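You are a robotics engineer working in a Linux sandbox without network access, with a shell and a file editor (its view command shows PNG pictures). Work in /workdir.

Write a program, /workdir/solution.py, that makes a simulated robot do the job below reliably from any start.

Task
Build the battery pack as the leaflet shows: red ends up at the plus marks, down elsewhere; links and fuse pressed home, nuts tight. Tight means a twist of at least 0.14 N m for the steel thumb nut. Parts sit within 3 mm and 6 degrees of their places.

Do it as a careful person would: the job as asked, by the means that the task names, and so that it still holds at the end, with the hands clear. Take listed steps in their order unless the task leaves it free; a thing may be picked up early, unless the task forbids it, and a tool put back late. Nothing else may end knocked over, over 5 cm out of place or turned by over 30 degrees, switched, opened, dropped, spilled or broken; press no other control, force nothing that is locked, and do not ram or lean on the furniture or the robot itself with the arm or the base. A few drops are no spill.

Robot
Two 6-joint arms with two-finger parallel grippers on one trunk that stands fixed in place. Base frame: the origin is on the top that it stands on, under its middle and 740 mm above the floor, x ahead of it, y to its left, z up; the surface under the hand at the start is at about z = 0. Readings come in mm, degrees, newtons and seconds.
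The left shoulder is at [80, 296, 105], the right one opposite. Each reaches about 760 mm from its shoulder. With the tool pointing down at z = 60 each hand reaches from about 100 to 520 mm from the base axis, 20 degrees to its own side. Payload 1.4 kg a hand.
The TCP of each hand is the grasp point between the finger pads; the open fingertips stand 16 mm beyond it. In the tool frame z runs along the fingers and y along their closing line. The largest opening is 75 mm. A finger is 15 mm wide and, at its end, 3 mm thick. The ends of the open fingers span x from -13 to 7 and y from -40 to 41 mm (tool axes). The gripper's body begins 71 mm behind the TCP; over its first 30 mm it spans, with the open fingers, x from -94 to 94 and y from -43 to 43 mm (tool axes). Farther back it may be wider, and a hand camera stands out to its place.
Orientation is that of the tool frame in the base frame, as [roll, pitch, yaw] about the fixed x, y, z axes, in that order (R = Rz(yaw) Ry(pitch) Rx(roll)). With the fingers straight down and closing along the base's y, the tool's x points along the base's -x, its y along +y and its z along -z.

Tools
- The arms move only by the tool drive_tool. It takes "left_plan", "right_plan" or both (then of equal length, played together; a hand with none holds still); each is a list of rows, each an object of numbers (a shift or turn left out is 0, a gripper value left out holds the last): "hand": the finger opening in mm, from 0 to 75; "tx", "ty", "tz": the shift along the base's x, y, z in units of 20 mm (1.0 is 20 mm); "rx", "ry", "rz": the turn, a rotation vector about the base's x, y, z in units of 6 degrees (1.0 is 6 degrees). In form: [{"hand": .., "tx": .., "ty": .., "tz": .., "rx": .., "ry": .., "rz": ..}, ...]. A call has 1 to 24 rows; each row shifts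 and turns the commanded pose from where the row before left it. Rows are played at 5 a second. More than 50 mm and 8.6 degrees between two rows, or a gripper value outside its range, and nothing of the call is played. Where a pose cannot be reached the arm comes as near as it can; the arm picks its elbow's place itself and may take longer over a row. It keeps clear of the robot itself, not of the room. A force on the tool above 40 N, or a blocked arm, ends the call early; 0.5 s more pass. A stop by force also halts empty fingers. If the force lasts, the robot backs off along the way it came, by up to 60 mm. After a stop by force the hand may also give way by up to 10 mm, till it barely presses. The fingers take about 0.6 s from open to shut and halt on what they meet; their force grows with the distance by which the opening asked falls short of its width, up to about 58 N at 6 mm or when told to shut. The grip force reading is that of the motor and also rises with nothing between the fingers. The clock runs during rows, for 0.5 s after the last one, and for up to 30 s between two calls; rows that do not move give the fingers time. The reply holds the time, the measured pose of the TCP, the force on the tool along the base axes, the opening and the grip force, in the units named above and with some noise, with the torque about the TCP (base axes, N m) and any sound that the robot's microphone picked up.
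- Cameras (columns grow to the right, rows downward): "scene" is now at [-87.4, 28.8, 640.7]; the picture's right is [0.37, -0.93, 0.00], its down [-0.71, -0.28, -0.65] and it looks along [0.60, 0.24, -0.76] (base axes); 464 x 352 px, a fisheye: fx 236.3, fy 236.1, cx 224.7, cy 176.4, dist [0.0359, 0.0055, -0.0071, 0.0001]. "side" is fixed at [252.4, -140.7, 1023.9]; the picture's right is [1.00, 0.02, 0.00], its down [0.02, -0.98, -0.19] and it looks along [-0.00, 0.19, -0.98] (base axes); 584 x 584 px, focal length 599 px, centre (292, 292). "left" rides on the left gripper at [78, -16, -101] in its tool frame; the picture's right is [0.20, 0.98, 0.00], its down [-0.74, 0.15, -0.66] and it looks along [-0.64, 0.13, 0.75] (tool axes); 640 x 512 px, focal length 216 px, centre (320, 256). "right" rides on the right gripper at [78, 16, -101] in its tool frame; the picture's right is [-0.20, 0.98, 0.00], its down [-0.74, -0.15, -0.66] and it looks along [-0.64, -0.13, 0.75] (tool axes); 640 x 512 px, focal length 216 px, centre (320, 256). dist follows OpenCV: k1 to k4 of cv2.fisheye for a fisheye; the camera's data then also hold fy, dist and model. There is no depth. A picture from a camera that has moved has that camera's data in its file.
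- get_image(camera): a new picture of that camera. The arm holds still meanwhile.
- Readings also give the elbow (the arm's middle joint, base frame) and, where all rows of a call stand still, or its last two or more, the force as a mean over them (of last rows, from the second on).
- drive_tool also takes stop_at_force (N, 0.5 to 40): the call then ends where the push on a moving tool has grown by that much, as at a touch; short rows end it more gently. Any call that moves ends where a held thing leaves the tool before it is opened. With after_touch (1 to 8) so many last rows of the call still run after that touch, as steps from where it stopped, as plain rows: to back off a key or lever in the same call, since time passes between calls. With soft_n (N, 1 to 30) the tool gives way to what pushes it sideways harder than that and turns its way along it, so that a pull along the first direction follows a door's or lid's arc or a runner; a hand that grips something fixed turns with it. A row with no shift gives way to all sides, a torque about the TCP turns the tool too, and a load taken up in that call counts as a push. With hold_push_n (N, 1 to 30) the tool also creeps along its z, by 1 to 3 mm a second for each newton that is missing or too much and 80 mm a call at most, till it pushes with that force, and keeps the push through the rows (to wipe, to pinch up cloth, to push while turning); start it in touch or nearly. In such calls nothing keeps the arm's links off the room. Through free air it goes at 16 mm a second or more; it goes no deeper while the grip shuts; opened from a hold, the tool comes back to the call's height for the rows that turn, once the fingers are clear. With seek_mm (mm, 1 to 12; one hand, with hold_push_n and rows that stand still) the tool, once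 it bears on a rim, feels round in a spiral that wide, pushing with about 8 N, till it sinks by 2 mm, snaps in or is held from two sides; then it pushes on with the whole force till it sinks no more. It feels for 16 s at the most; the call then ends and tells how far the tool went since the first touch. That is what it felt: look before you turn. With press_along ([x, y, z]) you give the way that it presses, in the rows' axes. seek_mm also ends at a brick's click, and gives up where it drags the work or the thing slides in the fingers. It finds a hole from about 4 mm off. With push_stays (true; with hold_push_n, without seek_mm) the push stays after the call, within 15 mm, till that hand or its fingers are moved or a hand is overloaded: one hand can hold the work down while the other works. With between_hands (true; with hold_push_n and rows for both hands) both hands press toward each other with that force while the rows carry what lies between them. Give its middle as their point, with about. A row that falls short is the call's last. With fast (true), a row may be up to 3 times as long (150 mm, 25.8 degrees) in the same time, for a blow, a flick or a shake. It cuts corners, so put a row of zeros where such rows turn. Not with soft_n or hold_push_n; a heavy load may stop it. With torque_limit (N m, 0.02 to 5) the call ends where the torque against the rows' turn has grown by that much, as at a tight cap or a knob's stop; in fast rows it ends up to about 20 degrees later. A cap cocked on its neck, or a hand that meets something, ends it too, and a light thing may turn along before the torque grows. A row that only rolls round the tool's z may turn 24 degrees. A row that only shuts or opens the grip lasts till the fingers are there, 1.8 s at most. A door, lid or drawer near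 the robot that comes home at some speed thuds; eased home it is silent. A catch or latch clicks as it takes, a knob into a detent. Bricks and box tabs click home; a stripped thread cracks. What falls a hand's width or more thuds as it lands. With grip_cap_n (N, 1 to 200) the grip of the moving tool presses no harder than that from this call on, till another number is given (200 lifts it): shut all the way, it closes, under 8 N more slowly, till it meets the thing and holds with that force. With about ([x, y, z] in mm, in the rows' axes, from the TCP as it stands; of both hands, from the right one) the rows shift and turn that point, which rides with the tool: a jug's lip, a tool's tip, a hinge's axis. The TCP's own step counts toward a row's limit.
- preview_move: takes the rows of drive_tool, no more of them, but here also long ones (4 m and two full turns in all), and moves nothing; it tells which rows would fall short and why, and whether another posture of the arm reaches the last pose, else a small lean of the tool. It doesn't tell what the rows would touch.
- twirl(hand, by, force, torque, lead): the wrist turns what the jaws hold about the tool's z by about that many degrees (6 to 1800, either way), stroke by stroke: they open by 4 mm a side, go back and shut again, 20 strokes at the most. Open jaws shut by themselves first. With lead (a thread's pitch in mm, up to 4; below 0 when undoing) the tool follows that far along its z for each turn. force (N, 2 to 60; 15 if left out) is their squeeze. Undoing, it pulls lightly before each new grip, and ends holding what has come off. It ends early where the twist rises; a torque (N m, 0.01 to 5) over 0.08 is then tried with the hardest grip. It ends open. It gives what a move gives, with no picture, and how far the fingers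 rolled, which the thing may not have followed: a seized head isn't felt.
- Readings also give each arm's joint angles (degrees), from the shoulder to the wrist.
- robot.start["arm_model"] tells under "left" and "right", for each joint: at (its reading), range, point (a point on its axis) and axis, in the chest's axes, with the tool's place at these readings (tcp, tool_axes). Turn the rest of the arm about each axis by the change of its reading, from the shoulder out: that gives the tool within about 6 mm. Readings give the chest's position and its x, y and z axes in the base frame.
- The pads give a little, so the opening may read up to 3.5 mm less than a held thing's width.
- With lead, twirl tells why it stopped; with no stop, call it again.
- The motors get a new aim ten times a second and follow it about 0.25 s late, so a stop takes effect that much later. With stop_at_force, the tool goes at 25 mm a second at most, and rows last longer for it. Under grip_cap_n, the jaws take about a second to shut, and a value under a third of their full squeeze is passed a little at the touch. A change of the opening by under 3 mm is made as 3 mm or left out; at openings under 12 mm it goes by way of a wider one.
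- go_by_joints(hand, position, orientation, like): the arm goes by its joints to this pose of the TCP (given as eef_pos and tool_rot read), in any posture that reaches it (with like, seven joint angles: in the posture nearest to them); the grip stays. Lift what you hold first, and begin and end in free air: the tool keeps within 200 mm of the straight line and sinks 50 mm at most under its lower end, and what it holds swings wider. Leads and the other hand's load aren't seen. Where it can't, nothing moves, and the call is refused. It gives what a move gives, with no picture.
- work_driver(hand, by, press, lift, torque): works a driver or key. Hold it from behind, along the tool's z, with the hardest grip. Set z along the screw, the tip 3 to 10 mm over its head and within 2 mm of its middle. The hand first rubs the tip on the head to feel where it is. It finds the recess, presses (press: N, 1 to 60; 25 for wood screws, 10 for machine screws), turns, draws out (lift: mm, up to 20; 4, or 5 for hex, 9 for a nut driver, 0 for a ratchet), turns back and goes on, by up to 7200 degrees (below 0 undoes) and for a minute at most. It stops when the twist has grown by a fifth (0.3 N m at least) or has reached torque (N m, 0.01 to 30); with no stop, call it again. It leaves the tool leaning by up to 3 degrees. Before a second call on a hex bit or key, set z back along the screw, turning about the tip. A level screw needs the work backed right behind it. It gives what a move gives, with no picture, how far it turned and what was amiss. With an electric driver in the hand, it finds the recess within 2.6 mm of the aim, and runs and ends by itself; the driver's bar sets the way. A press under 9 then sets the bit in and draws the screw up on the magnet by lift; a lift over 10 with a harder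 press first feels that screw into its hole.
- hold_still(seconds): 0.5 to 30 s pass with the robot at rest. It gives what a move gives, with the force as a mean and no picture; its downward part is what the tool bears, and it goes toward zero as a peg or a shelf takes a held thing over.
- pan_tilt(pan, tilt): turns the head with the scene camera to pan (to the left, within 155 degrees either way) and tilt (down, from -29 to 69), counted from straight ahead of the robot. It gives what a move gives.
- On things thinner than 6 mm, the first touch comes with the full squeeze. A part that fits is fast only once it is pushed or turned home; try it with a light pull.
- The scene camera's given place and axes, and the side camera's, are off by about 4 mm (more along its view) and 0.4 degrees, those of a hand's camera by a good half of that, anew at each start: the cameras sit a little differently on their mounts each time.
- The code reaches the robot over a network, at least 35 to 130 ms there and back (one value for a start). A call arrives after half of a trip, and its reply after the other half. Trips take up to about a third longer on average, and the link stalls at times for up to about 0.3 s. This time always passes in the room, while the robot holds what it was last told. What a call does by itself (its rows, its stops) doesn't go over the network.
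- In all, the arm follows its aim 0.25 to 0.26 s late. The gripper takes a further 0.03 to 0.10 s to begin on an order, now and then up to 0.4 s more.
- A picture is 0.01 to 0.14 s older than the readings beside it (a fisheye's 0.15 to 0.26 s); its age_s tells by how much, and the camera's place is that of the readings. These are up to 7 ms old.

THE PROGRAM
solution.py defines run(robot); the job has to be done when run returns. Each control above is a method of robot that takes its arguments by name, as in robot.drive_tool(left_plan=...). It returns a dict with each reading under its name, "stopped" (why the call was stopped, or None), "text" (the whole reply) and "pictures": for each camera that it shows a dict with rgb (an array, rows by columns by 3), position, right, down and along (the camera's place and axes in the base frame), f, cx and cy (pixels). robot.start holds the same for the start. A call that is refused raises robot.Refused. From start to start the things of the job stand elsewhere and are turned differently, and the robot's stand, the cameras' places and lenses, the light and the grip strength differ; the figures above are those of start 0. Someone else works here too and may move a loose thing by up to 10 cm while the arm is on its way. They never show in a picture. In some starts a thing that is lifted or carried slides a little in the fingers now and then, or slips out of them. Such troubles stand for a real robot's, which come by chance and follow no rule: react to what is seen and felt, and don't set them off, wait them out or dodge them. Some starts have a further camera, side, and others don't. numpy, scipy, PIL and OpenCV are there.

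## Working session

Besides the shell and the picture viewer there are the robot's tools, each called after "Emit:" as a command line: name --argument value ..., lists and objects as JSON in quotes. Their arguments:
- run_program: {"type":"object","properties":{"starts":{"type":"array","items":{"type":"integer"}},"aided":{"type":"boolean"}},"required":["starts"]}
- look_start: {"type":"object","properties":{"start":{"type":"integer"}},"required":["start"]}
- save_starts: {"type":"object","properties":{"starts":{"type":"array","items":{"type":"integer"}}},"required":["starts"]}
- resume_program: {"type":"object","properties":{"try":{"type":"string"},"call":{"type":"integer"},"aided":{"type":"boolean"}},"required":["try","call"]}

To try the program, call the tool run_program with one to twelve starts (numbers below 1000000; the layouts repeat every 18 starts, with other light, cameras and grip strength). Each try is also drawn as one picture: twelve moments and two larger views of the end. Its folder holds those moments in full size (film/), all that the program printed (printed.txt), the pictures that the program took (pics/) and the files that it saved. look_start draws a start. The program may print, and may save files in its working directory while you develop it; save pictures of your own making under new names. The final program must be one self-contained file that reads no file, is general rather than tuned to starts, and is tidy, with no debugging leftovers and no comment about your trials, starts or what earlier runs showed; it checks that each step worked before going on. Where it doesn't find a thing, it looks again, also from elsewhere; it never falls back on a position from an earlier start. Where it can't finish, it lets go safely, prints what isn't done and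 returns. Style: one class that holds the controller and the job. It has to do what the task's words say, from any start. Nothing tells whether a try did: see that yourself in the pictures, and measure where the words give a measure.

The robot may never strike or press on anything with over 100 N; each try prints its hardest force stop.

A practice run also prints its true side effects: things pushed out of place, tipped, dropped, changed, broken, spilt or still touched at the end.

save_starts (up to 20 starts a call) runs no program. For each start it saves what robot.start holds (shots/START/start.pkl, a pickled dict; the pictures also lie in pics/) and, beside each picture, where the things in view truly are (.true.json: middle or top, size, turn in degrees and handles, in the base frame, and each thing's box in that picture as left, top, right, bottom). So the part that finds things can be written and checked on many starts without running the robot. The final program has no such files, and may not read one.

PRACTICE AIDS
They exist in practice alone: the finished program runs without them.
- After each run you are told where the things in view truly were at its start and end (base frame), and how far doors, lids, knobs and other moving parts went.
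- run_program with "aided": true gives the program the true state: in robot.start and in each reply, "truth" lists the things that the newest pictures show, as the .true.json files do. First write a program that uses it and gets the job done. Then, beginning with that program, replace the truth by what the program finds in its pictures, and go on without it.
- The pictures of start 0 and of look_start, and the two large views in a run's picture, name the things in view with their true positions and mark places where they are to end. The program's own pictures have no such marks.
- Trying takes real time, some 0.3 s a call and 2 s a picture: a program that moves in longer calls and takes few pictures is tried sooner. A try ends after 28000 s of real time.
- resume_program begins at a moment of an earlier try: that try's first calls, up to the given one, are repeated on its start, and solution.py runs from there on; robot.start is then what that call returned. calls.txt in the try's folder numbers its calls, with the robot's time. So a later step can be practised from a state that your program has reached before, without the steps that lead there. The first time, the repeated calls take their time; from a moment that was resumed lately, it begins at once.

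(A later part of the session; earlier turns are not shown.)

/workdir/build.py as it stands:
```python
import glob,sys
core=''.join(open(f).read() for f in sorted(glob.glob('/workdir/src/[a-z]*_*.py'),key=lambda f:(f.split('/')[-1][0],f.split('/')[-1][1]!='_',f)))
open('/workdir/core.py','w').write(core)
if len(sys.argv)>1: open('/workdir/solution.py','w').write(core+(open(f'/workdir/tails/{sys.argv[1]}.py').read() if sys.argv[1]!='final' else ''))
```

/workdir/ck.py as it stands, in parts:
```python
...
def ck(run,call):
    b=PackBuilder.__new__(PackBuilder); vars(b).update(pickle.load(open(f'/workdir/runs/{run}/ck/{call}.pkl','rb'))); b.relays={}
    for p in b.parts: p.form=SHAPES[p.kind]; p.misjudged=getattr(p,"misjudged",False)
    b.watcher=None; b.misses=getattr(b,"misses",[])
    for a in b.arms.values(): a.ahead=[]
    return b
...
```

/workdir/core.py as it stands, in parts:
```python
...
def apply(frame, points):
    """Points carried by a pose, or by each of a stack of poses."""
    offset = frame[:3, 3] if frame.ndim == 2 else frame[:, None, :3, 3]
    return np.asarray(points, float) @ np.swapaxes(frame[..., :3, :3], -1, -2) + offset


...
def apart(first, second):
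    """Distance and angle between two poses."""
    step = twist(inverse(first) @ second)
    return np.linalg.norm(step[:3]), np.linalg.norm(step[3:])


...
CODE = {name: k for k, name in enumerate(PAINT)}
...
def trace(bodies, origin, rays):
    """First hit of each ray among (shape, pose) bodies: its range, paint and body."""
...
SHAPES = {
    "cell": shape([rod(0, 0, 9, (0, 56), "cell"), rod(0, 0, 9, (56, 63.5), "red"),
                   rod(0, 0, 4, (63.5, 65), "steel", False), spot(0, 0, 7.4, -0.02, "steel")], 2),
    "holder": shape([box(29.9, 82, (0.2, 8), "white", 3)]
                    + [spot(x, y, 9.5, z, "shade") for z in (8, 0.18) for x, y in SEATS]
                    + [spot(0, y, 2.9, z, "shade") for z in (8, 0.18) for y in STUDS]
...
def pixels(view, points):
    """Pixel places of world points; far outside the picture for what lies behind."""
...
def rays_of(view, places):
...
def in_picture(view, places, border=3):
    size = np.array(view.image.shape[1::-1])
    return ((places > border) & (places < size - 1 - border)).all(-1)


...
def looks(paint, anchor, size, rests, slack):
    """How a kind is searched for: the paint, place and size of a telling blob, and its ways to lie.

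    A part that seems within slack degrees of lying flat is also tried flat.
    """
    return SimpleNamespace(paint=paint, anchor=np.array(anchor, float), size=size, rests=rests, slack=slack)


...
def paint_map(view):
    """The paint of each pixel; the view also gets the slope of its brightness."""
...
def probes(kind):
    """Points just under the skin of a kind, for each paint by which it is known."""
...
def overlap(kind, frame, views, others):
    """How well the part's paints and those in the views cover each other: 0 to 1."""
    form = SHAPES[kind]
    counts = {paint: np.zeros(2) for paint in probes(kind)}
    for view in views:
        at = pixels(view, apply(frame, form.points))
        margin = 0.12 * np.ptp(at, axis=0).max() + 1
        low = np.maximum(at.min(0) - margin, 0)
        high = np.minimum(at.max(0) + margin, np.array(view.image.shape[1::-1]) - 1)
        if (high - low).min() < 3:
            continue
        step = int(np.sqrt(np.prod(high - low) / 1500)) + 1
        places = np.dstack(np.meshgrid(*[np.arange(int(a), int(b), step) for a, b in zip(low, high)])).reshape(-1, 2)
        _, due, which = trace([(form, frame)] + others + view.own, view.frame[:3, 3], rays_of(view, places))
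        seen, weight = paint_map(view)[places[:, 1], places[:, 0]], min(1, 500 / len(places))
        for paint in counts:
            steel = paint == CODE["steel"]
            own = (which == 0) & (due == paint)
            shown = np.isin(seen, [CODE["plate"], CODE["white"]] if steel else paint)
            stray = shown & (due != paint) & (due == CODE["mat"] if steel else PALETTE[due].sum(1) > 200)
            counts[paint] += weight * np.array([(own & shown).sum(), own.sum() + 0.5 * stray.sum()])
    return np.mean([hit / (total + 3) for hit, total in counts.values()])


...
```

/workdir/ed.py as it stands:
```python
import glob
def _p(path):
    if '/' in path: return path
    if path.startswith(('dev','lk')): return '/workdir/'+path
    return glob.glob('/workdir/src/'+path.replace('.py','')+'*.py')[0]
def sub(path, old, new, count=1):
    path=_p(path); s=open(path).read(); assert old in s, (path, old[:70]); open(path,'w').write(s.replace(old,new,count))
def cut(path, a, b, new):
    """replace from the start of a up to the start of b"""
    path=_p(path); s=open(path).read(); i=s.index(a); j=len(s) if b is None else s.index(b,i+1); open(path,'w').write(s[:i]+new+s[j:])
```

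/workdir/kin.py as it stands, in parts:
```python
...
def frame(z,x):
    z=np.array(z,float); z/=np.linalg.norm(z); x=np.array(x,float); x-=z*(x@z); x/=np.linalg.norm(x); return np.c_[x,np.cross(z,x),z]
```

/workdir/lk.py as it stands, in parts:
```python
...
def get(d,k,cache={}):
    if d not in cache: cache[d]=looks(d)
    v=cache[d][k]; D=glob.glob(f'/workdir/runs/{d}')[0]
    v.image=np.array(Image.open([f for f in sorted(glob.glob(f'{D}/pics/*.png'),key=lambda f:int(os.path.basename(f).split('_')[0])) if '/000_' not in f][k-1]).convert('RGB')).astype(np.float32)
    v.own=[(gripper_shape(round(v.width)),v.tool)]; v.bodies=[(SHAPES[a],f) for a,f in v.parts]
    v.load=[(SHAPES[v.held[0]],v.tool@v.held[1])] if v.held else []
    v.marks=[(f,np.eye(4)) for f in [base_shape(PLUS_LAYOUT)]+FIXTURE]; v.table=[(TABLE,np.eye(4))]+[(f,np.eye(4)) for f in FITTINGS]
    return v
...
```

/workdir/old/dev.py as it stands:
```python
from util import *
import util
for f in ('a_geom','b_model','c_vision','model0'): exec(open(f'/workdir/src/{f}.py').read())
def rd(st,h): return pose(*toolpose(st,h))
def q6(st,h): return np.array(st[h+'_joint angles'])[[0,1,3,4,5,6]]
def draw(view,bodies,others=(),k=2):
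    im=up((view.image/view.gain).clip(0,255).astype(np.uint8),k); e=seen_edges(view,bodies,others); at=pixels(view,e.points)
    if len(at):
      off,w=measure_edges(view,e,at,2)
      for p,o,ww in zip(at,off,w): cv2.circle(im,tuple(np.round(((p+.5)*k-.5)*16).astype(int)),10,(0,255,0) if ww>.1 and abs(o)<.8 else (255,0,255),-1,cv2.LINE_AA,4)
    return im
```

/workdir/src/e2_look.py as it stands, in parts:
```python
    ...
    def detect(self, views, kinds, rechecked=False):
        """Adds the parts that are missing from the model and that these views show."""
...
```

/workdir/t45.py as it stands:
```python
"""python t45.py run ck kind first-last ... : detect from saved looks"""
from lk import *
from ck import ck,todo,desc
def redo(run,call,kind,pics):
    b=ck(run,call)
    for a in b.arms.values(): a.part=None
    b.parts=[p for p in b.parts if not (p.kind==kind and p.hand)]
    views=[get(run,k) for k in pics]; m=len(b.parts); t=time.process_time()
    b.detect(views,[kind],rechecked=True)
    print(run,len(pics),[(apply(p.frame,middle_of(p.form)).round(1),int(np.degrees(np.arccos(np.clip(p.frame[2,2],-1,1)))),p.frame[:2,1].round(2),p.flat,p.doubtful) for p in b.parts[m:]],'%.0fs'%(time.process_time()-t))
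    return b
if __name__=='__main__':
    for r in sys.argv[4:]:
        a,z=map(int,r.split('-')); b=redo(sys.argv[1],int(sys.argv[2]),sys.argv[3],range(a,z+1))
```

```bash
cd /workdir && sed -n 135,182p src/c2_find.py; sed -n 45,127p src/b2_things.py; cat lk.py | head -60; cat ck.py
```

```text
        depth = proof.depth[row, column]
        weight = shown * np.minimum(1, 250 / np.linalg.norm(lines - proof.view.frame[:3, 3], axis=2)) ** 3
        hits, chances = hits + shown * (depth > 0), chances + weight
        votes += weight * np.where(depth > 0, 1 + 0.08 * np.minimum(depth, 6),
                                   np.where(proof.explained[row, column], 0, -0.7))
    votes = np.where((hits >= 2) & (lines[..., 0] < 5e3), votes / (chances + 1), -9)
    best, found = votes.argmax(1), []
    for k in np.argsort(-votes.max(1)):
        point = lines[k, best[k]]
        new = all(np.linalg.norm(point - other) > 0.45 * most for other in found)
        if votes[k, best[k]] > 0.15 and new and free(point):
            found.append(point)
            yield point


@functools.lru_cache(maxsize=None)
def probes(kind):
    """Points just under the skin of a kind, for each paint by which it is known."""
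    form, found = SHAPES[kind], {}
    inset = form.points - np.clip(form.points - ((form.low + form.high) / 2)[form.owner], -0.5, 0.5)
    for paint in {form.paint[0], *np.intersect1d(form.paint, VIVID)}:
        points = inset[(form.paint[form.owner] == paint) & form.bulky[form.owner]]
        found[paint] = points[np.random.default_rng(0).permutation(len(points))[:48 if paint == form.paint[0] else 12]]
    return found


def agreement(kind, proofs, frames, reach):
    """For each pose of a part, how near to its paints (within about reach mm) the views show it: 0 to 1.

    Of two poses that lie within the paint, the one that fills more of it counts for more.
    """
    merits, area = [], 0.0
    for paint, points in probes(kind).items():
        points, main = apply(frames, points), paint == SHAPES[kind].paint[0]
        for proof in proofs:
            view = proof.view
            if paint not in proof.gaps:
                alike = np.isin(view.paints, list(probes(kind)) if main else paint)
                proof.gaps[paint] = cv2.distanceTransform((~alike).astype(np.uint8), cv2.DIST_L2, 3)
            row, column, shown = lookup(proof, points)
            way = frames[0, :3, 3] - view.frame[:3, 3]
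            gap = proof.gaps[paint][row, column] * np.linalg.norm(way) / view.f
            merits.append(np.where(shown, 1 / (1 + gap / reach), 0.65))
            if main:
                across = (points - points.mean(1, keepdims=True)) @ axes(way, (1, 0.1, 0))[:, :2]
                area = area + np.sqrt(1 + np.abs(np.linalg.det(across.transpose(0, 2, 1) @ across)))
    return np.hstack(merits).mean(1) * (area / area.max()) ** (0 if SHAPES[kind].round.all() else 0.25)

    "cell": shape([rod(0, 0, 9, (0, 56), "cell"), rod(0, 0, 9, (56, 63.5), "red"),
                   rod(0, 0, 4, (63.5, 65), "steel", False), spot(0, 0, 7.4, -0.02, "steel")], 2),
    "holder": shape([box(29.9, 82, (0.2, 8), "white", 3)]
                    + [spot(x, y, 9.5, z, "shade") for z in (8, 0.18) for x, y in SEATS]
                    + [spot(0, y, 2.9, z, "shade") for z in (8, 0.18) for y in STUDS]
                    + [patch(5.2, (y - 3.2, y + 3.2), z, "shade") for z in (8, 0.18) for y in ROWS], 2.5),
    "link": shape([box(23.6, 6.2, (0.3, 9.7), "orange", 0.5), box(4.8, 2.9, (-7.9, 0.4), "orange")], 1.5),
    "spacer": shape([rod(0, 0, 5.5, (0, 14), "black")], 1.2),
    "board": shape([box(20, 82, (0, 1.6), "green", 1), box(4, (FUSE_Y - 10, FUSE_Y + 10), (1.6, 9.6), "black"),
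                    box((-1.5, 13.7), (41.6, 50.6), (1.6, 10.3), "yellow"),
                    box(12.6, 14.6, (1.6, 13.6), "fins", edges=False)], 2),
    "nut": shape([rod(0, 0, 9.4, (5, 14), "steel"), rod(0, 0, 6, (0, 5), "steel"), spot(0, 0, 2.3, 14, "black")], 1.2),
    "fuse": shape([box(9.2, 2.7, (0, 11.1), "fuse"), box(2.3, 2.15, (-7.2, 0), "fuse"),
                   box(8.2, 0.5, (-7, 0), "steel", edges=False)], 1)}
# How a kind goes into its place: from what height it comes straight down, at what height above its place it
# meets the rim, how far below that it is surely inside, the pushes that seat it, and how far the tool may lean.
FITS = {"cell": SimpleNamespace(rise=72, entry=9.8, bite=1.8, pushes=(12, 20, 28), lean=36),
        "holder": SimpleNamespace(rise=40, entry=30.5, bite=1.8, pushes=(10, 18, 26), lean=36),
        "link": SimpleNamespace(rise=28, entry=7.5, bite=1.8, pushes=(21, 30, 30), lean=26),
        "spacer": SimpleNamespace(rise=32, entry=22.5, bite=1.8, pushes=(5, 12), lean=26),
        "board": SimpleNamespace(rise=24, entry=8.5, bite=1.8, pushes=(6, 12), lean=36),
        "nut": SimpleNamespace(rise=16, entry=6.9, bite=1.1, pushes=(5,), lean=16),
        "fuse": SimpleNamespace(rise=24, entry=7.2, bite=1.8, pushes=(21, 30, 30), lean=26)}
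PITCH, SNUG, TIGHT = 0.8, 0.15, 0.25
NEEDED = {"cell": 8, "holder": 1, "link": 4, "spacer": 2, "board": 1, "nut": 2, "fuse": 1}


# ---------------------------------------------------------------- the gripper

TIP, FINGER_FRONT, OPEN = 16.0, 7.0, 74.0


def finger_back(z):
    return np.interp(z, [-58, -50, -36, -18, -5, 8, 13, 16], [-94, -75, -52, -34, -22.5, -10.8, -7, -3])


def finger_thickness(z):
    return np.interp(z, [-55, -30, -12, 16], [22, 15, 7.6, 2.8])


@functools.lru_cache(maxsize=None)
def gripper_shape(width):
    """The gripper as a camera sees it, a little oversize."""
    solids = [box((-94, 8), 45, (-100, -64), "hand", edges=False), rod(-44, 0, 31, (-200, -100), "hand", False)]
    levels = [-64, -52, -40, -29, -19, -10, -3, 3, 8, 12, 16.5]
    for low, high in zip(levels, levels[1:]):
        for side in (-1, 1):
            span = sorted((side * (width / 2 + 0.2), side * (width / 2 + finger_thickness(low) + 0.5)))
            solids.append(box((finger_back(low), FINGER_FRONT + 0.5), span, (low, high), "hand", edges=False))
    return shape(solids)


@functools.lru_cache(maxsize=None)
def gripper_balls(hand, width):
    """Balls that fill the gripper and its camera: centres in the tool frame, and radii."""
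    balls, z = [], TIP - 1.6
    while z > -62:
        radius = finger_thickness(z) / 2
        back, front = finger_back(z) + 1.2 * radius, FINGER_FRONT - radius
        for x in np.linspace(back, front, int((front - back) / (1.7 * radius)) + 2):
            balls += [(x, side * (width / 2 + radius), z, radius + 0.04 * (TIP - 2 - z)) for side in (-1, 1)]
        z -= 1.6 * radius
    balls += [(x, y, -82, 23) for x in (-78, -54, -31, -8) for y in (-29, 0, 29)]
    balls += [(-44, 0, z, 36) for z in (-115, -145, -175)]
    balls += [(x, (x + 44) / 8 * MIRROR[hand], -120, 13) for x in (0, 20, 40, 60)]
    balls += [(-90, y, -57, 6.5) for y in np.linspace(-1, 1, 9) * max(42, width / 2 + 16)]
    balls += [(86, y * MIRROR[hand], -112, 20) for y in (5, 27)]
    balls = np.array(balls)
    return balls[:, :3], balls[:, 3]


ARM_RADII = np.array([42.0] * 6 + [50] + [40] * 5 + [44, 40, 38, 42, 38, 40, 38])


def arm_balls(centres, lines):
    """Centres of balls along the links of an arm; see ARM_RADII. The forearm and the wrist are cranked."""
    shoulder, elbow, knuckle, wrist = (centres[..., k, None, :] for k in (1, 2, 3, 4))
    shares, hinge = np.arange(6)[:, None] / 6, lines[..., 2, None, :]
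    crank, outward = np.cross(unit(knuckle - elbow), hinge), np.cross(unit(wrist - knuckle), hinge)
    forearm = elbow + shares * (knuckle - elbow) + np.array([0, 44, 38, 28, 18, 9])[:, None] * crank
    return np.concatenate([shoulder + shares * (elbow - shoulder), forearm, knuckle, (knuckle + wrist) / 2, wrist,
                           wrist + 56 * outward, wrist + 76 * outward, (knuckle + wrist) / 2 + 48 * outward,
                           knuckle + 22 * outward], -2)
"""python lk.py run_dir pic pic ... : crops of looks with model overlay -> v/tmp.png"""
from dev import *
import sys
def looks(d):
    out={}
    f=open(glob.glob(f'/workdir/runs/{d}')[0]+'/looks.pkl','rb')
    while True:
        try: v=pickle.load(f)
        except EOFError: return out
        out[v.pic]=v
def get(d,k,cache={}):
    if d not in cache: cache[d]=looks(d)
    v=cache[d][k]; D=glob.glob(f'/workdir/runs/{d}')[0]
    v.image=np.array(Image.open([f for f in sorted(glob.glob(f'{D}/pics/*.png'),key=lambda f:int(os.path.basename(f).split('_')[0])) if '/000_' not in f][k-1]).convert('RGB')).astype(np.float32)
    v.own=[(gripper_shape(round(v.width)),v.tool)]; v.bodies=[(SHAPES[a],f) for a,f in v.parts]
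    v.load=[(SHAPES[v.held[0]],v.tool@v.held[1])] if v.held else []
    v.marks=[(f,np.eye(4)) for f in [base_shape(PLUS_LAYOUT)]+FIXTURE]; v.table=[(TABLE,np.eye(4))]+[(f,np.eye(4)) for f in FITTINGS]
    return v
def draw(v,crop=None,k=2):
    im=up(show(v,.8),k); e=seen_edges(v,v.marks+v.bodies+v.load,v.table)
    for p in pixels(v,e.points): cv2.circle(im,(int((p[0]+.5)*k),int((p[1]+.5)*k)),1,(0,255,0),-1)
    if crop:
        c=pixels(v,apply(v.tool,(0,0,18))); x,y=(int(np.clip(a-crop,0,m-2*crop)*k) for a,m in zip(c,(640,512))); im=im[y:y+2*crop*k,x:x+2*crop*k]
    im=np.ascontiguousarray(im); cv2.putText(im,str(v.pic),(3,14),0,.5,(255,255,0),1); return im
if __name__=='__main__':
    crop=int(os.environ.get('C',100)); k=int(os.environ.get('Z',2))
    ims=[draw(get(sys.argv[1],int(a)),crop,k) for a in sys.argv[2:]]
    save('tmp',mosaic(ims,min(len(ims),int(os.environ.get('COLS',3)))))
"""ck(run,call) -> PackBuilder from a checkpoint (offline, no robot)"""
from core import *
import core,pickle,time,sys
def ck(run,call):
    b=PackBuilder.__new__(PackBuilder); vars(b).update(pickle.load(open(f'/workdir/runs/{run}/ck/{call}.pkl','rb'))); b.relays={}
    for p in b.parts: p.form=SHAPES[p.kind]; p.misjudged=getattr(p,"misjudged",False)
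    b.watcher=None; b.misses=getattr(b,"misses",[])
    for a in b.arms.values(): a.ahead=[]
    return b
def todo(b):
    for s in b.stages:
        g=[g for g in s.goals if g.part is None]
        if g:
            parts=[p for p in b.parts if p.kind==s.kind and p.place is None]
            return [p for p in parts if p.hand] or parts,g
def desc(m): return None if m is None else (m.hand,m.act.__name__,m.tool[:3,3].round(1),round(float(m.cost),2))
np.set_printoptions(precision=2,suppress=True,linewidth=170)
```

```bash
cd /workdir && diff old/src039/c_vision.py src/c_vision.py; ls runs | tail -50 | tr '\n' ' '; ls runs/040_start163 runs/040_start163/ck | head -40; head -30 runs/040_start163/out.txt | cut -c1-200; cat src/e5_job.py
```

```text
10c10,13
<     """The paint that each colour stands for, in steps of 4; -1 where it stands for none."""
---
>     """The paint that each colour stands for, in steps of 4; -1 where it stands for none.
> 
>     The pale underside of the board counts as its green.
>     """
18,19c21,23
<              "red": tint(-15, 14, 0.35, 0.24),
<              "orange": tint(14, 37, 0.42, 0.26), "yellow": tint(37, 70, 0.5, 0.25), "green": tint(110, 175, 0.4, 0.12),
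---
>              "red": tint(-15, 14, 0.35, 0.24), "orange": tint(14, 37, 0.42, 0.26),
>              "green": tint(110, 175, 0.4, 0.12) | tint(46, 58, 0.29, 0.33) & (purity < 0.61),
>              "yellow": tint(37, 70, 0.5, 0.25),
031_start122 031_start123 031_start124 032_start115 033_start110 033_start115 033_start61 033_start79 033_start97 034_start110 034_start115 034_start61 034_start79 035_start128 035_start130 035_start132 035_start133 035_start134 035_start136 035_start137 035_start138 035_start139 035_start142 035_start143 035_start151 036_start130 037_start130 038_start130 039_start144 039_start145 039_start147 039_start149 039_start150 039_start153 039_start155 039_start158 039_start159 039_start161 040_start162 040_start163 040_start164 040_start165 040_start166 040_start167 040_start168 040_start169 040_start170 040_start171 040_start172 040_start173 runs/040_start163:
calls.txt
ck
film
film.png
looks.pkl
out.txt
pics
printed.txt
solution.py

runs/040_start163/ck:
115.pkl
124.pkl
138.pkl
147.pkl
160.pkl
168.pkl
186.pkl
209.pkl
226.pkl
244.pkl
261.pkl
301.pkl
319.pkl
341.pkl
363.pkl
383.pkl
415.pkl
424.pkl
440.pkl
449.pkl
484.pkl
528.pkl
54.pkl
560.pkl
582.pkl
599.pkl
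612.pkl
643.pkl
 detect 20 views 25s ho[-92 0 18]t bo[80 0 18] ce[13 227 10] ce[-51 287 0] ce[121 235 0] ce[-21 136 10] ce[-60 153 10] ce[87 141 10] ce[69 105 10] ce[126 122 0] li[41 -290 12]t li[-150 -249 12]t li[-1
== call 54 t=115 holder 1 cpu 31 MB 334
 plan 0.8s ('left', 'pick', 'tilt', 10, '[-92.0 1.1 36.0]', 'cost 2.2', 'w60')
  look 22 l sure 0.85/433 [0.3 0.9 -0.0 0.1 -0.1 -0.2] tcp [-94.2 3.2 66.9]
   sight holder OK e0.98/390 o0.95 moved [0.0 -0.2 -0.1] 0.1deg ERR [0.1 -0.1 0.1]
   settle 1 [-2.2 2.3 -1.0] -> [-0.6 -0.6 -0.1] 0.2deg
   settle 1 [-0.6 -0.6 17.9] -> [0.2 -0.3 0.9] 0.1deg
  look 23 l sure 0.82/381 [-0.2 0.0 -0.2 0.0 -0.1 0.1] tcp [-91.7 0.4 51.0]
   sight holder OK e0.98/390 o0.91 moved [0.0 -0.0 -0.1] 0.1deg ERR [0.1 -0.1 0.0]
   settle 6 [0.1 -0.5 15.2] -> [0.1 -0.9 1.0] 0.2deg
  look 24 l sure 0.80/299 [0.1 -0.0 -0.1 -0.1 0.1 0.1] tcp [-91.8 0.1 36.9]
   sight holder OK e0.96/390 o0.87 moved [-0.0 -0.1 0.0] 0.1deg ERR [0.1 -0.2 0.0]
   settle 3 [0.1 -0.7 1.0] -> [-0.1 0.4 -0.1] 0.2deg
   drive 70 {} 0.0 1.5s went [-0.4 -0.2 -0.2] F [0.4 -0.4 1.8] w58.8 g58
  look 25 l sure 0.80/274 [0.3 0.4 0.1 0.1 -0.0 -0.1] tcp [-92.0 1.3 35.5]
   load e0.97/368 o0.83 slip [-0.2 -0.0 -0.0 -0.0 0.0 0.0] w58.8 at [-92.1 -0.2 17.9] z [0.2 0.1] yaw 0.0 ERR [-0.1 -0.1 -0.0]
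  look 26 l sure 0.78/299 [0.4 -0.7 0.8 0.0 0.1 0.1] tcp [-92.3 2.4 65.3]
   load e0.91/352 o0.80 slip [-0.0 -0.0 -0.0 -0.0 0.0 -0.0] w58.8 at [-92.4 0.9 47.8] z [0.2 -0.2] yaw 0.0 ERR [0.6 -0.1 -0.1]
== call 73 t=160 holder 1 cpu 33 MB 334
 plan 0.0s ('left', 'fit_in', 'tilt', 10, '[0.0 1.5 91.6]', 'cost 0.7', False)
  look 27 l sure 0.88/145 [0.9 -0.4 -1.0 0.1 0.1 -0.1] tcp [0.5 1.7 131.8]
   load e0.81/366 o0.58 slip [0.0 -0.0 0.0 -0.0 -0.0 0.0] w58.8 at [0.4 0.2 114.3] z [-0.0 0.2] yaw 0.2 ERR [0.4 0.2 0.4]
  look 28 r sure 0.88/311 [-1.8 -1.2 -0.3 0.2 -0.3 0.1] tcp [-40.9 -116.6 212.5]
  look 29 l sure 0.86/144 [0.1 -0.1 -0.3 0.1 -0.0 -0.0] tcp [0.5 1.7 131.8]
  look 30 r sure 0.88/315 [0.0 0.0 0.0 0.0 -0.0 -0.0] tcp [-40.9 -116.5 212.5]
   load2 e0.82/606 o0.43 slip [0.0 -0.0 -0.0 -0.0 -0.0 0.0] w58.8 at [0.4 0.1 114.3] z [-0.0 0.2] yaw 0.2 ERR [0.4 0.2 0.4]
   settle 2 [0.4 0.2 7.3] -> [-0.2 0.2 0.6] 0.1deg
  look 31 l sure 0.85/138 [0.1 0.5 0.1 0.0 0.0 -0.0] tcp [0.4 1.8 125.0]
  look 32 r sure 0.90/290 [0.1 0.2 0.1 -0.0 0.0 0.1] tcp [-40.9 -116.6 212.5]
   load2 e0.81/601 o0.46 slip [-0.0 -0.0 0.0 -0.0 0.0 0.0] w58.8 at [0.2 0.3 107.5] z [0.1 -0.1] yaw 0.1 ERR [0.2 -0.7 0.6]

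    # ------------------------------------------------------------ the job

    def prepare(self):
        """Finds the fixture, calibrates both hands and finds the parts."""
        self.find_fixture()
        for hand in HANDS:
            self.back_off(hand)
        views = self.survey(20)
        for hand in HANDS:
            self.calibrate(hand, views)
        leaflet = leaflet_in(views)
        self.leaflet, self.surveyed = self.leaflet if leaflet is None else leaflet, True
        self.detect(views, LOOKS)
        self.plus = plus_marks(views, self.scenery() + self.resting())
        self.base = base_shape(self.plus)
        self.stages = self.leaflet_steps()

    def leaflet_steps(self):
        """The steps of the leaflet: a name, a kind of part and the places that it goes to."""
        upright = [shift(x, y, SEAT_FLOOR) for (x, y), plus in zip(SEATS, self.plus) if plus]
        inverted = [shift(x, y, SEAT_FLOOR + 65) @ UPSIDE_DOWN for (x, y), plus in zip(SEATS, self.plus) if not plus]
        stages = [("cells, red end up", "cell", upright), ("cells, red end down", "cell", inverted),
                  ("cell holder", "holder", [shift(z=SHOULDER)]),
                  ("links", "link", [shift(0, y, SHOULDER + 8) for y in ROWS]),
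                  ("spacers", "spacer", [shift(0, y, SHOULDER + 8) for y in STUDS]),
                  ("board", "board", [shift(z=SHOULDER + 22)]),
                  ("nuts", "nut", [shift(0, y, SHOULDER + 23.6) for y in STUDS]),
                  ("fuse", "fuse", [shift(0, FUSE_Y, SHOULDER + 31.6) @ spin(z=90)])]
        return [SimpleNamespace(name=name, kind=kind,
                                goals=[SimpleNamespace(frame=frame, part=None, done=False, tries=0)
                                       for frame in frames])
                for name, kind, frames in stages]

    def advance(self, kind, goals):
        """Makes one move toward filling one of these goals."""
        parts = [part for part in self.parts if part.kind == kind and part.place is None]
        if not parts:
            self.detect(self.survey(20), [kind])
            raise Setback("a %s had to be looked for again" % kind)
        strays = [part for part in parts
                  if distance_to(self.base, part.frame[None, :3, 3] * (1, 1, 0) + 20 * UP)[0] < 5]
        parts = [part for part in parts if part.hand] or strays or parts
        move = self.plan(parts, goals)
        part = move.part if move else parts[0]
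        point, loose = apply(part.frame, middle_of(part.form)), part.hand is None
        try:
            if move is None:
                raise Lost(part, "no way to handle the %s" % kind)
            move.act(move)
        except Setback as trouble:
            self.barred += [move.tool] if move else []
            if loose and part.hand is None:
                self.misses.append(point)
                if self.misgiving(point) > 0.2:
                    raise Lost(part, str(trouble)) from trouble
            raise

    def due(self):
        """The first step of the leaflet that lacks a part, or None."""
        return next((stage for stage in self.stages if not all(goal.part for goal in stage.goals)), None)

    def make_fast(self, goal, stage):
        """Fastens a part that stands at its goal.

        The holder's two faces look alike, but links snap into one only. If the holder has had a fall and takes
        no link, the link is taken out to be laid aside, and the holder is to go on anew the other way up.
        """
        link, holder = goal.part, next(part for part in self.parts if part.kind == "holder")
        refused = stage.kind == "link" and goal.tries and not any(each.done for each in stage.goals)
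        move = self.plan([link], [goal]) if refused and (holder.rechecked or holder.regrips) else None
        if move is None or move.act != self.pick:
            return self.fasten(goal)
        self.pick(move)
        self.unassign(link)
        self.unassign(holder)
        link.misjudged, goal.tries, holder.frame = True, 0, holder.frame @ shift(z=8.2) @ UPSIDE_DOWN

    def complete(self, stage):
        """Works at a step of the leaflet; returns whether all its parts are in or an earlier step has to be redone."""
        patience = 10 + 2 * len(stage.goals)
        for _ in range(4 * patience):
            empty = [goal for goal in stage.goals if goal.part is None]
            slack = [goal for goal in stage.goals if goal.part and not goal.done and goal.tries < 3]
            if not patience or not empty + slack:
                break
            if empty and self.due() is not stage and not any(part.hand for part in self.parts):
                return True
            try:
                if slack:
                    self.make_fast(slack[0], stage)
                else:
                    self.advance(stage.kind, empty)
            except Setback as trouble:
                print("Trying anew: %s." % trouble)
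                patience -= 1
                if isinstance(trouble, Lost) and trouble.part.hand is None:
                    self.recover(trouble.part, stage.goals)
        return all(goal.part for goal in stage.goals)

    def recover(self, part, goals):
        """Takes back that a part is in its place, if it was thought to be, and finds it."""
        if part.place:
            self.unassign(part)
        with contextlib.suppress(Setback):
            self.find_again(part, goals)

    def review(self):
        """Looks whether the parts that were put in still stand in their places; those that do not are to do again."""
        views = self.close_views((SHOULDER + 12) * UP, 3)
        for part in [part for part in self.parts if part.place and views]:
            found = self.standing(part, part.frame, views)
            if found.count > 60 and not found.right:
                print("Trying anew: a %s is not seen in its place." % part.kind)
                self.recover(part, [part.place])

    def finish(self):
        """Puts down what a hand still holds, takes both hands clear and tells what is not done."""
        for hand, arm in self.arms.items():
            with contextlib.suppress(Setback):
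                move = arm.part and self.shedding(arm.part)
                if move:
                    self.put_down(move)
        for hand in HANDS:
            with contextlib.suppress(Setback):
                self.park(hand)
        undone = [stage.name for stage in self.stages or self.leaflet_steps()
                  if not all(goal.done for goal in stage.goals)]
        print("Not done: %s." % "; ".join(undone) if undone else "The battery pack is built.")

    def assemble(self):
        for _ in range(2 * len(self.stages)):
            stage = self.due()
            if stage is None or not self.complete(stage):
                break
            if stage.kind == "cell":
                self.review()
        self.finish()

    def build(self):
        for _ in range(3):
            try:
                self.prepare()
                break
            except Setback as trouble:
                print("Trying anew: %s." % trouble)
        self.assemble()


def run(robot):
    PackBuilder(robot).build()
```

```bash
cd /workdir && python build.py && cat > t47.py <<'E'
from lk import *
from ck import ck
import core
for d in sorted(glob.glob('runs/040_*')+glob.glob('runs/035_*')):
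    run=d.split('/')[1]
    if not os.path.exists(d+'/looks.pkl') or not os.path.exists(d+'/pics'): continue
    first=min(int(f[:-4]) for f in os.listdir(d+'/ck'))
    b=ck(run,first)
    bd=[p for p in b.parts if p.kind=='board']
    if not bd: print(run,'no board'); continue
    bd=bd[0]; tot=np.zeros(3); extra=0
    for k in range(2,22):
        try: v=get(run,k)
        except Exception as e: continue
        at=pixels(v,apply(bd.frame,[(6,46,6)]))[0]
        pm=paint_map(v)
        c=(v.image/v.gain/255).astype(np.float32); h,s,val=cv2.cvtColor(np.clip(c,0,1),cv2.COLOR_RGB2HSV).transpose(2,0,1)
        extra=max(extra,((pm==CODE['green'])&(h<70)).sum())
        if not in_picture(v,at,15): continue
        pl=np.dstack(np.meshgrid(np.arange(int(at[0])-14,int(at[0])+14),np.arange(int(at[1])-14,int(at[1])+14))).reshape(-1,2)
        _,due,which=trace([(bd.form,bd.frame)]+v.own,v.frame[:3,3],rays_of(v,pl))
        m=due==CODE['yellow']; seen=pm[pl[m,1],pl[m,0]]
        tot+=[m.sum(),(seen==CODE['yellow']).sum(),((seen==CODE['green'])&(h[pl[m,1],pl[m,0]]<70)).sum()]
        del v.image,v.paints,v.slope
    print(run,tot,(tot[1:]/tot[0]).round(2),'max pale px',extra,flush=True)
E
timeout 500 python t47.py
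```

```text
035_start128 [1243. 1088.   48.] [0.88 0.04] max pale px 1151
035_start130 [1826. 1747.   26.] [0.96 0.01] max pale px 2528
035_start132 [1917. 1694.  108.] [0.88 0.06] max pale px 1106
035_start133 [730. 689.  11.] [0.94 0.02] max pale px 516
035_start134 [1103. 1060.   25.] [0.96 0.02] max pale px 594
035_start136 [1982. 1838.   42.] [0.93 0.02] max pale px 545
035_start137 [1449. 1393.   37.] [0.96 0.03] max pale px 574
035_start138 [1369. 1263.   57.] [0.92 0.04] max pale px 612
035_start139 [1684. 1573.   21.] [0.93 0.01] max pale px 1393
035_start142 [1689. 1249.   74.] [0.74 0.04] max pale px 1542
035_start143 [1816. 1776.   15.] [0.98 0.01] max pale px 6803
035_start151 [1500. 1308.   49.] [0.87 0.03] max pale px 537
040_start162 [1418. 1356.   18.] [0.96 0.01] max pale px 1132
040_start163 [1762. 1566.   32.] [0.89 0.02] max pale px 784
040_start164 [1723. 1656.   28.] [0.96 0.02] max pale px 365
040_start165 [1232. 1078.   57.] [0.88 0.05] max pale px 1184
040_start166 [1358. 1314.   31.] [0.97 0.02] max pale px 1145
040_start167 [1655. 1563.   67.] [0.94 0.04] max pale px 858
040_start168 [1574. 1324.  132.] [0.84 0.08] max pale px 947
040_start169 [1224. 1138.   31.] [0.93 0.03] max pale px 1044
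040_start170 [988. 955.  15.] [0.97 0.02] max pale px 1088
040_start171 [1251.  844.   19.] [0.67 0.02] max pale px 677
040_start172 [1373. 1214.   48.] [0.88 0.03] max pale px 583
040_start173 [1523. 1479.   33.] [0.97 0.02] max pale px 475
```

```bash
cd /workdir && cat > /tmp/x.py <<'E'
import sys; sys.path.insert(0,'/workdir')
from ed import *
sub('c2_','''    """How well the part's paints and those in the views cover each other: 0 to 1."""
    form = SHAPES[kind]
    counts = {paint: np.zeros(2) for paint in probes(kind)}
''','''    """How well the part's paints and those in the views cover each other: 0 to 1.

    A board that lies on its back hides its yellow plug.
    """
    form = SHAPES[kind]
    counts = {paint: np.zeros(2) for paint in probes(kind) if paint != CODE["yellow"] or frame[2, 2] > 0}
''')
E
python /tmp/x.py && python build.py && (python t45.py 040_start163 658 board 220-222 224-226 220-240; python t45.py 040_start163 768 board 260-262 260-270 260-290) & (sleep 3; cd /workdir; python t45.py 039_start147 1363 board 447-457; python t45.py 039_start150 1090 board 355-365); wait
```

```text
039_start147 11 [(array([76.4, 23.3, 17.6]), 179, array([-0.14, -0.99]), False, np.False_)] 4s
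040_start163 3 [] 2s
040_start163 3 [(array([85.5, -8.8, 30.6]), 4, array([0.29, 0.95]), False, np.False_)] 3s
040_start163 21 [(array([85.1, -9.4, 18.7]), 176, array([0.29, 0.96]), False, np.False_)] 3s
039_start150 11 [(array([89. , -9.1, 18.4]), 176, array([-0.03,  1.  ]), False, np.False_)] 3s
040_start163 3 [] 4s
040_start163 11 [(array([ 122.4, -284.3,   26.1]), 165, array([-0.37, -0.93]), False, np.False_)] 9s
040_start163 31 [(array([ 118.8, -285.1,   14.8]), 164, array([0.28, 0.94]), False, np.False_)] 21s
```

```bash
cd /workdir && cat > t48.py <<'E'
from lk import *
from ck import ck
import time
for d in sorted(glob.glob('runs/'+sys.argv[1]+'_*')):
    run=d.split('/')[1]
    first=min(int(f[:-4]) for f in os.listdir(d+'/ck'))
    b=ck(run,first)
    bd=[p for p in b.parts if p.kind=='board'][0]
    b.parts=[p for p in b.parts if p.kind=='holder']
    views=[get(run,k) for k in range(2,22)]
    t=time.process_time(); b.detect(views,['board'])
    n=[p for p in b.parts if p.kind=='board']
    print(run,[np.round(apart(p.frame,bd.frame),1) for p in n],[p.flat for p in n],'%.0fs'%(time.process_time()-t),flush=True)
    for v in views:
        for a in ('image','paints','slope'):
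            if hasattr(v,a): delattr(v,a)
E
(timeout 550 python t48.py 040 > /tmp/a.txt 2>&1 &  timeout 550 python t48.py 035 > /tmp/b.txt 2>&1; wait); cat /tmp/a.txt /tmp/b.txt
```

```text
040_start162 [array([0., 0.])] [False] 1s
040_start163 [array([0. , 0.1])] [True] 2s
040_start164 [array([0.2, 0.1])] [True] 2s
040_start165 [array([0.5, 1.6])] [False] 4s
040_start166 [array([0. , 0.1])] [True] 2s
040_start167 [array([0., 0.])] [True] 1s
040_start168 [array([0.2, 0.4])] [False] 2s
040_start169 [array([0.1, 0.6])] [True] 2s
040_start170 [array([0., 0.])] [True] 1s
040_start171 [array([0., 0.])] [True] 11s
040_start172 [array([0. , 0.1])] [True] 2s
040_start173 [array([0., 0.])] [True] 1s
035_start128 [array([0., 0.])] [True] 2s
035_start130 [array([0., 0.])] [True] 2s
035_start132 [array([0.1, 0.2])] [False] 2s
035_start133 [array([0., 0.])] [True] 1s
035_start134 [array([0.1, 0. ])] [True] 1s
035_start136 [array([0.1, 0. ])] [True] 1s
035_start137 [array([0.1, 0.1])] [True] 1s
035_start138 [array([0., 0.])] [False] 2s
035_start139 [array([0., 0.])] [True] 1s
035_start142 [array([0.1, 0. ])] [True] 2s
035_start143 [array([0. , 0.1])] [False] 2s
035_start151 [array([0.1, 0.4])] [False] 1s
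```

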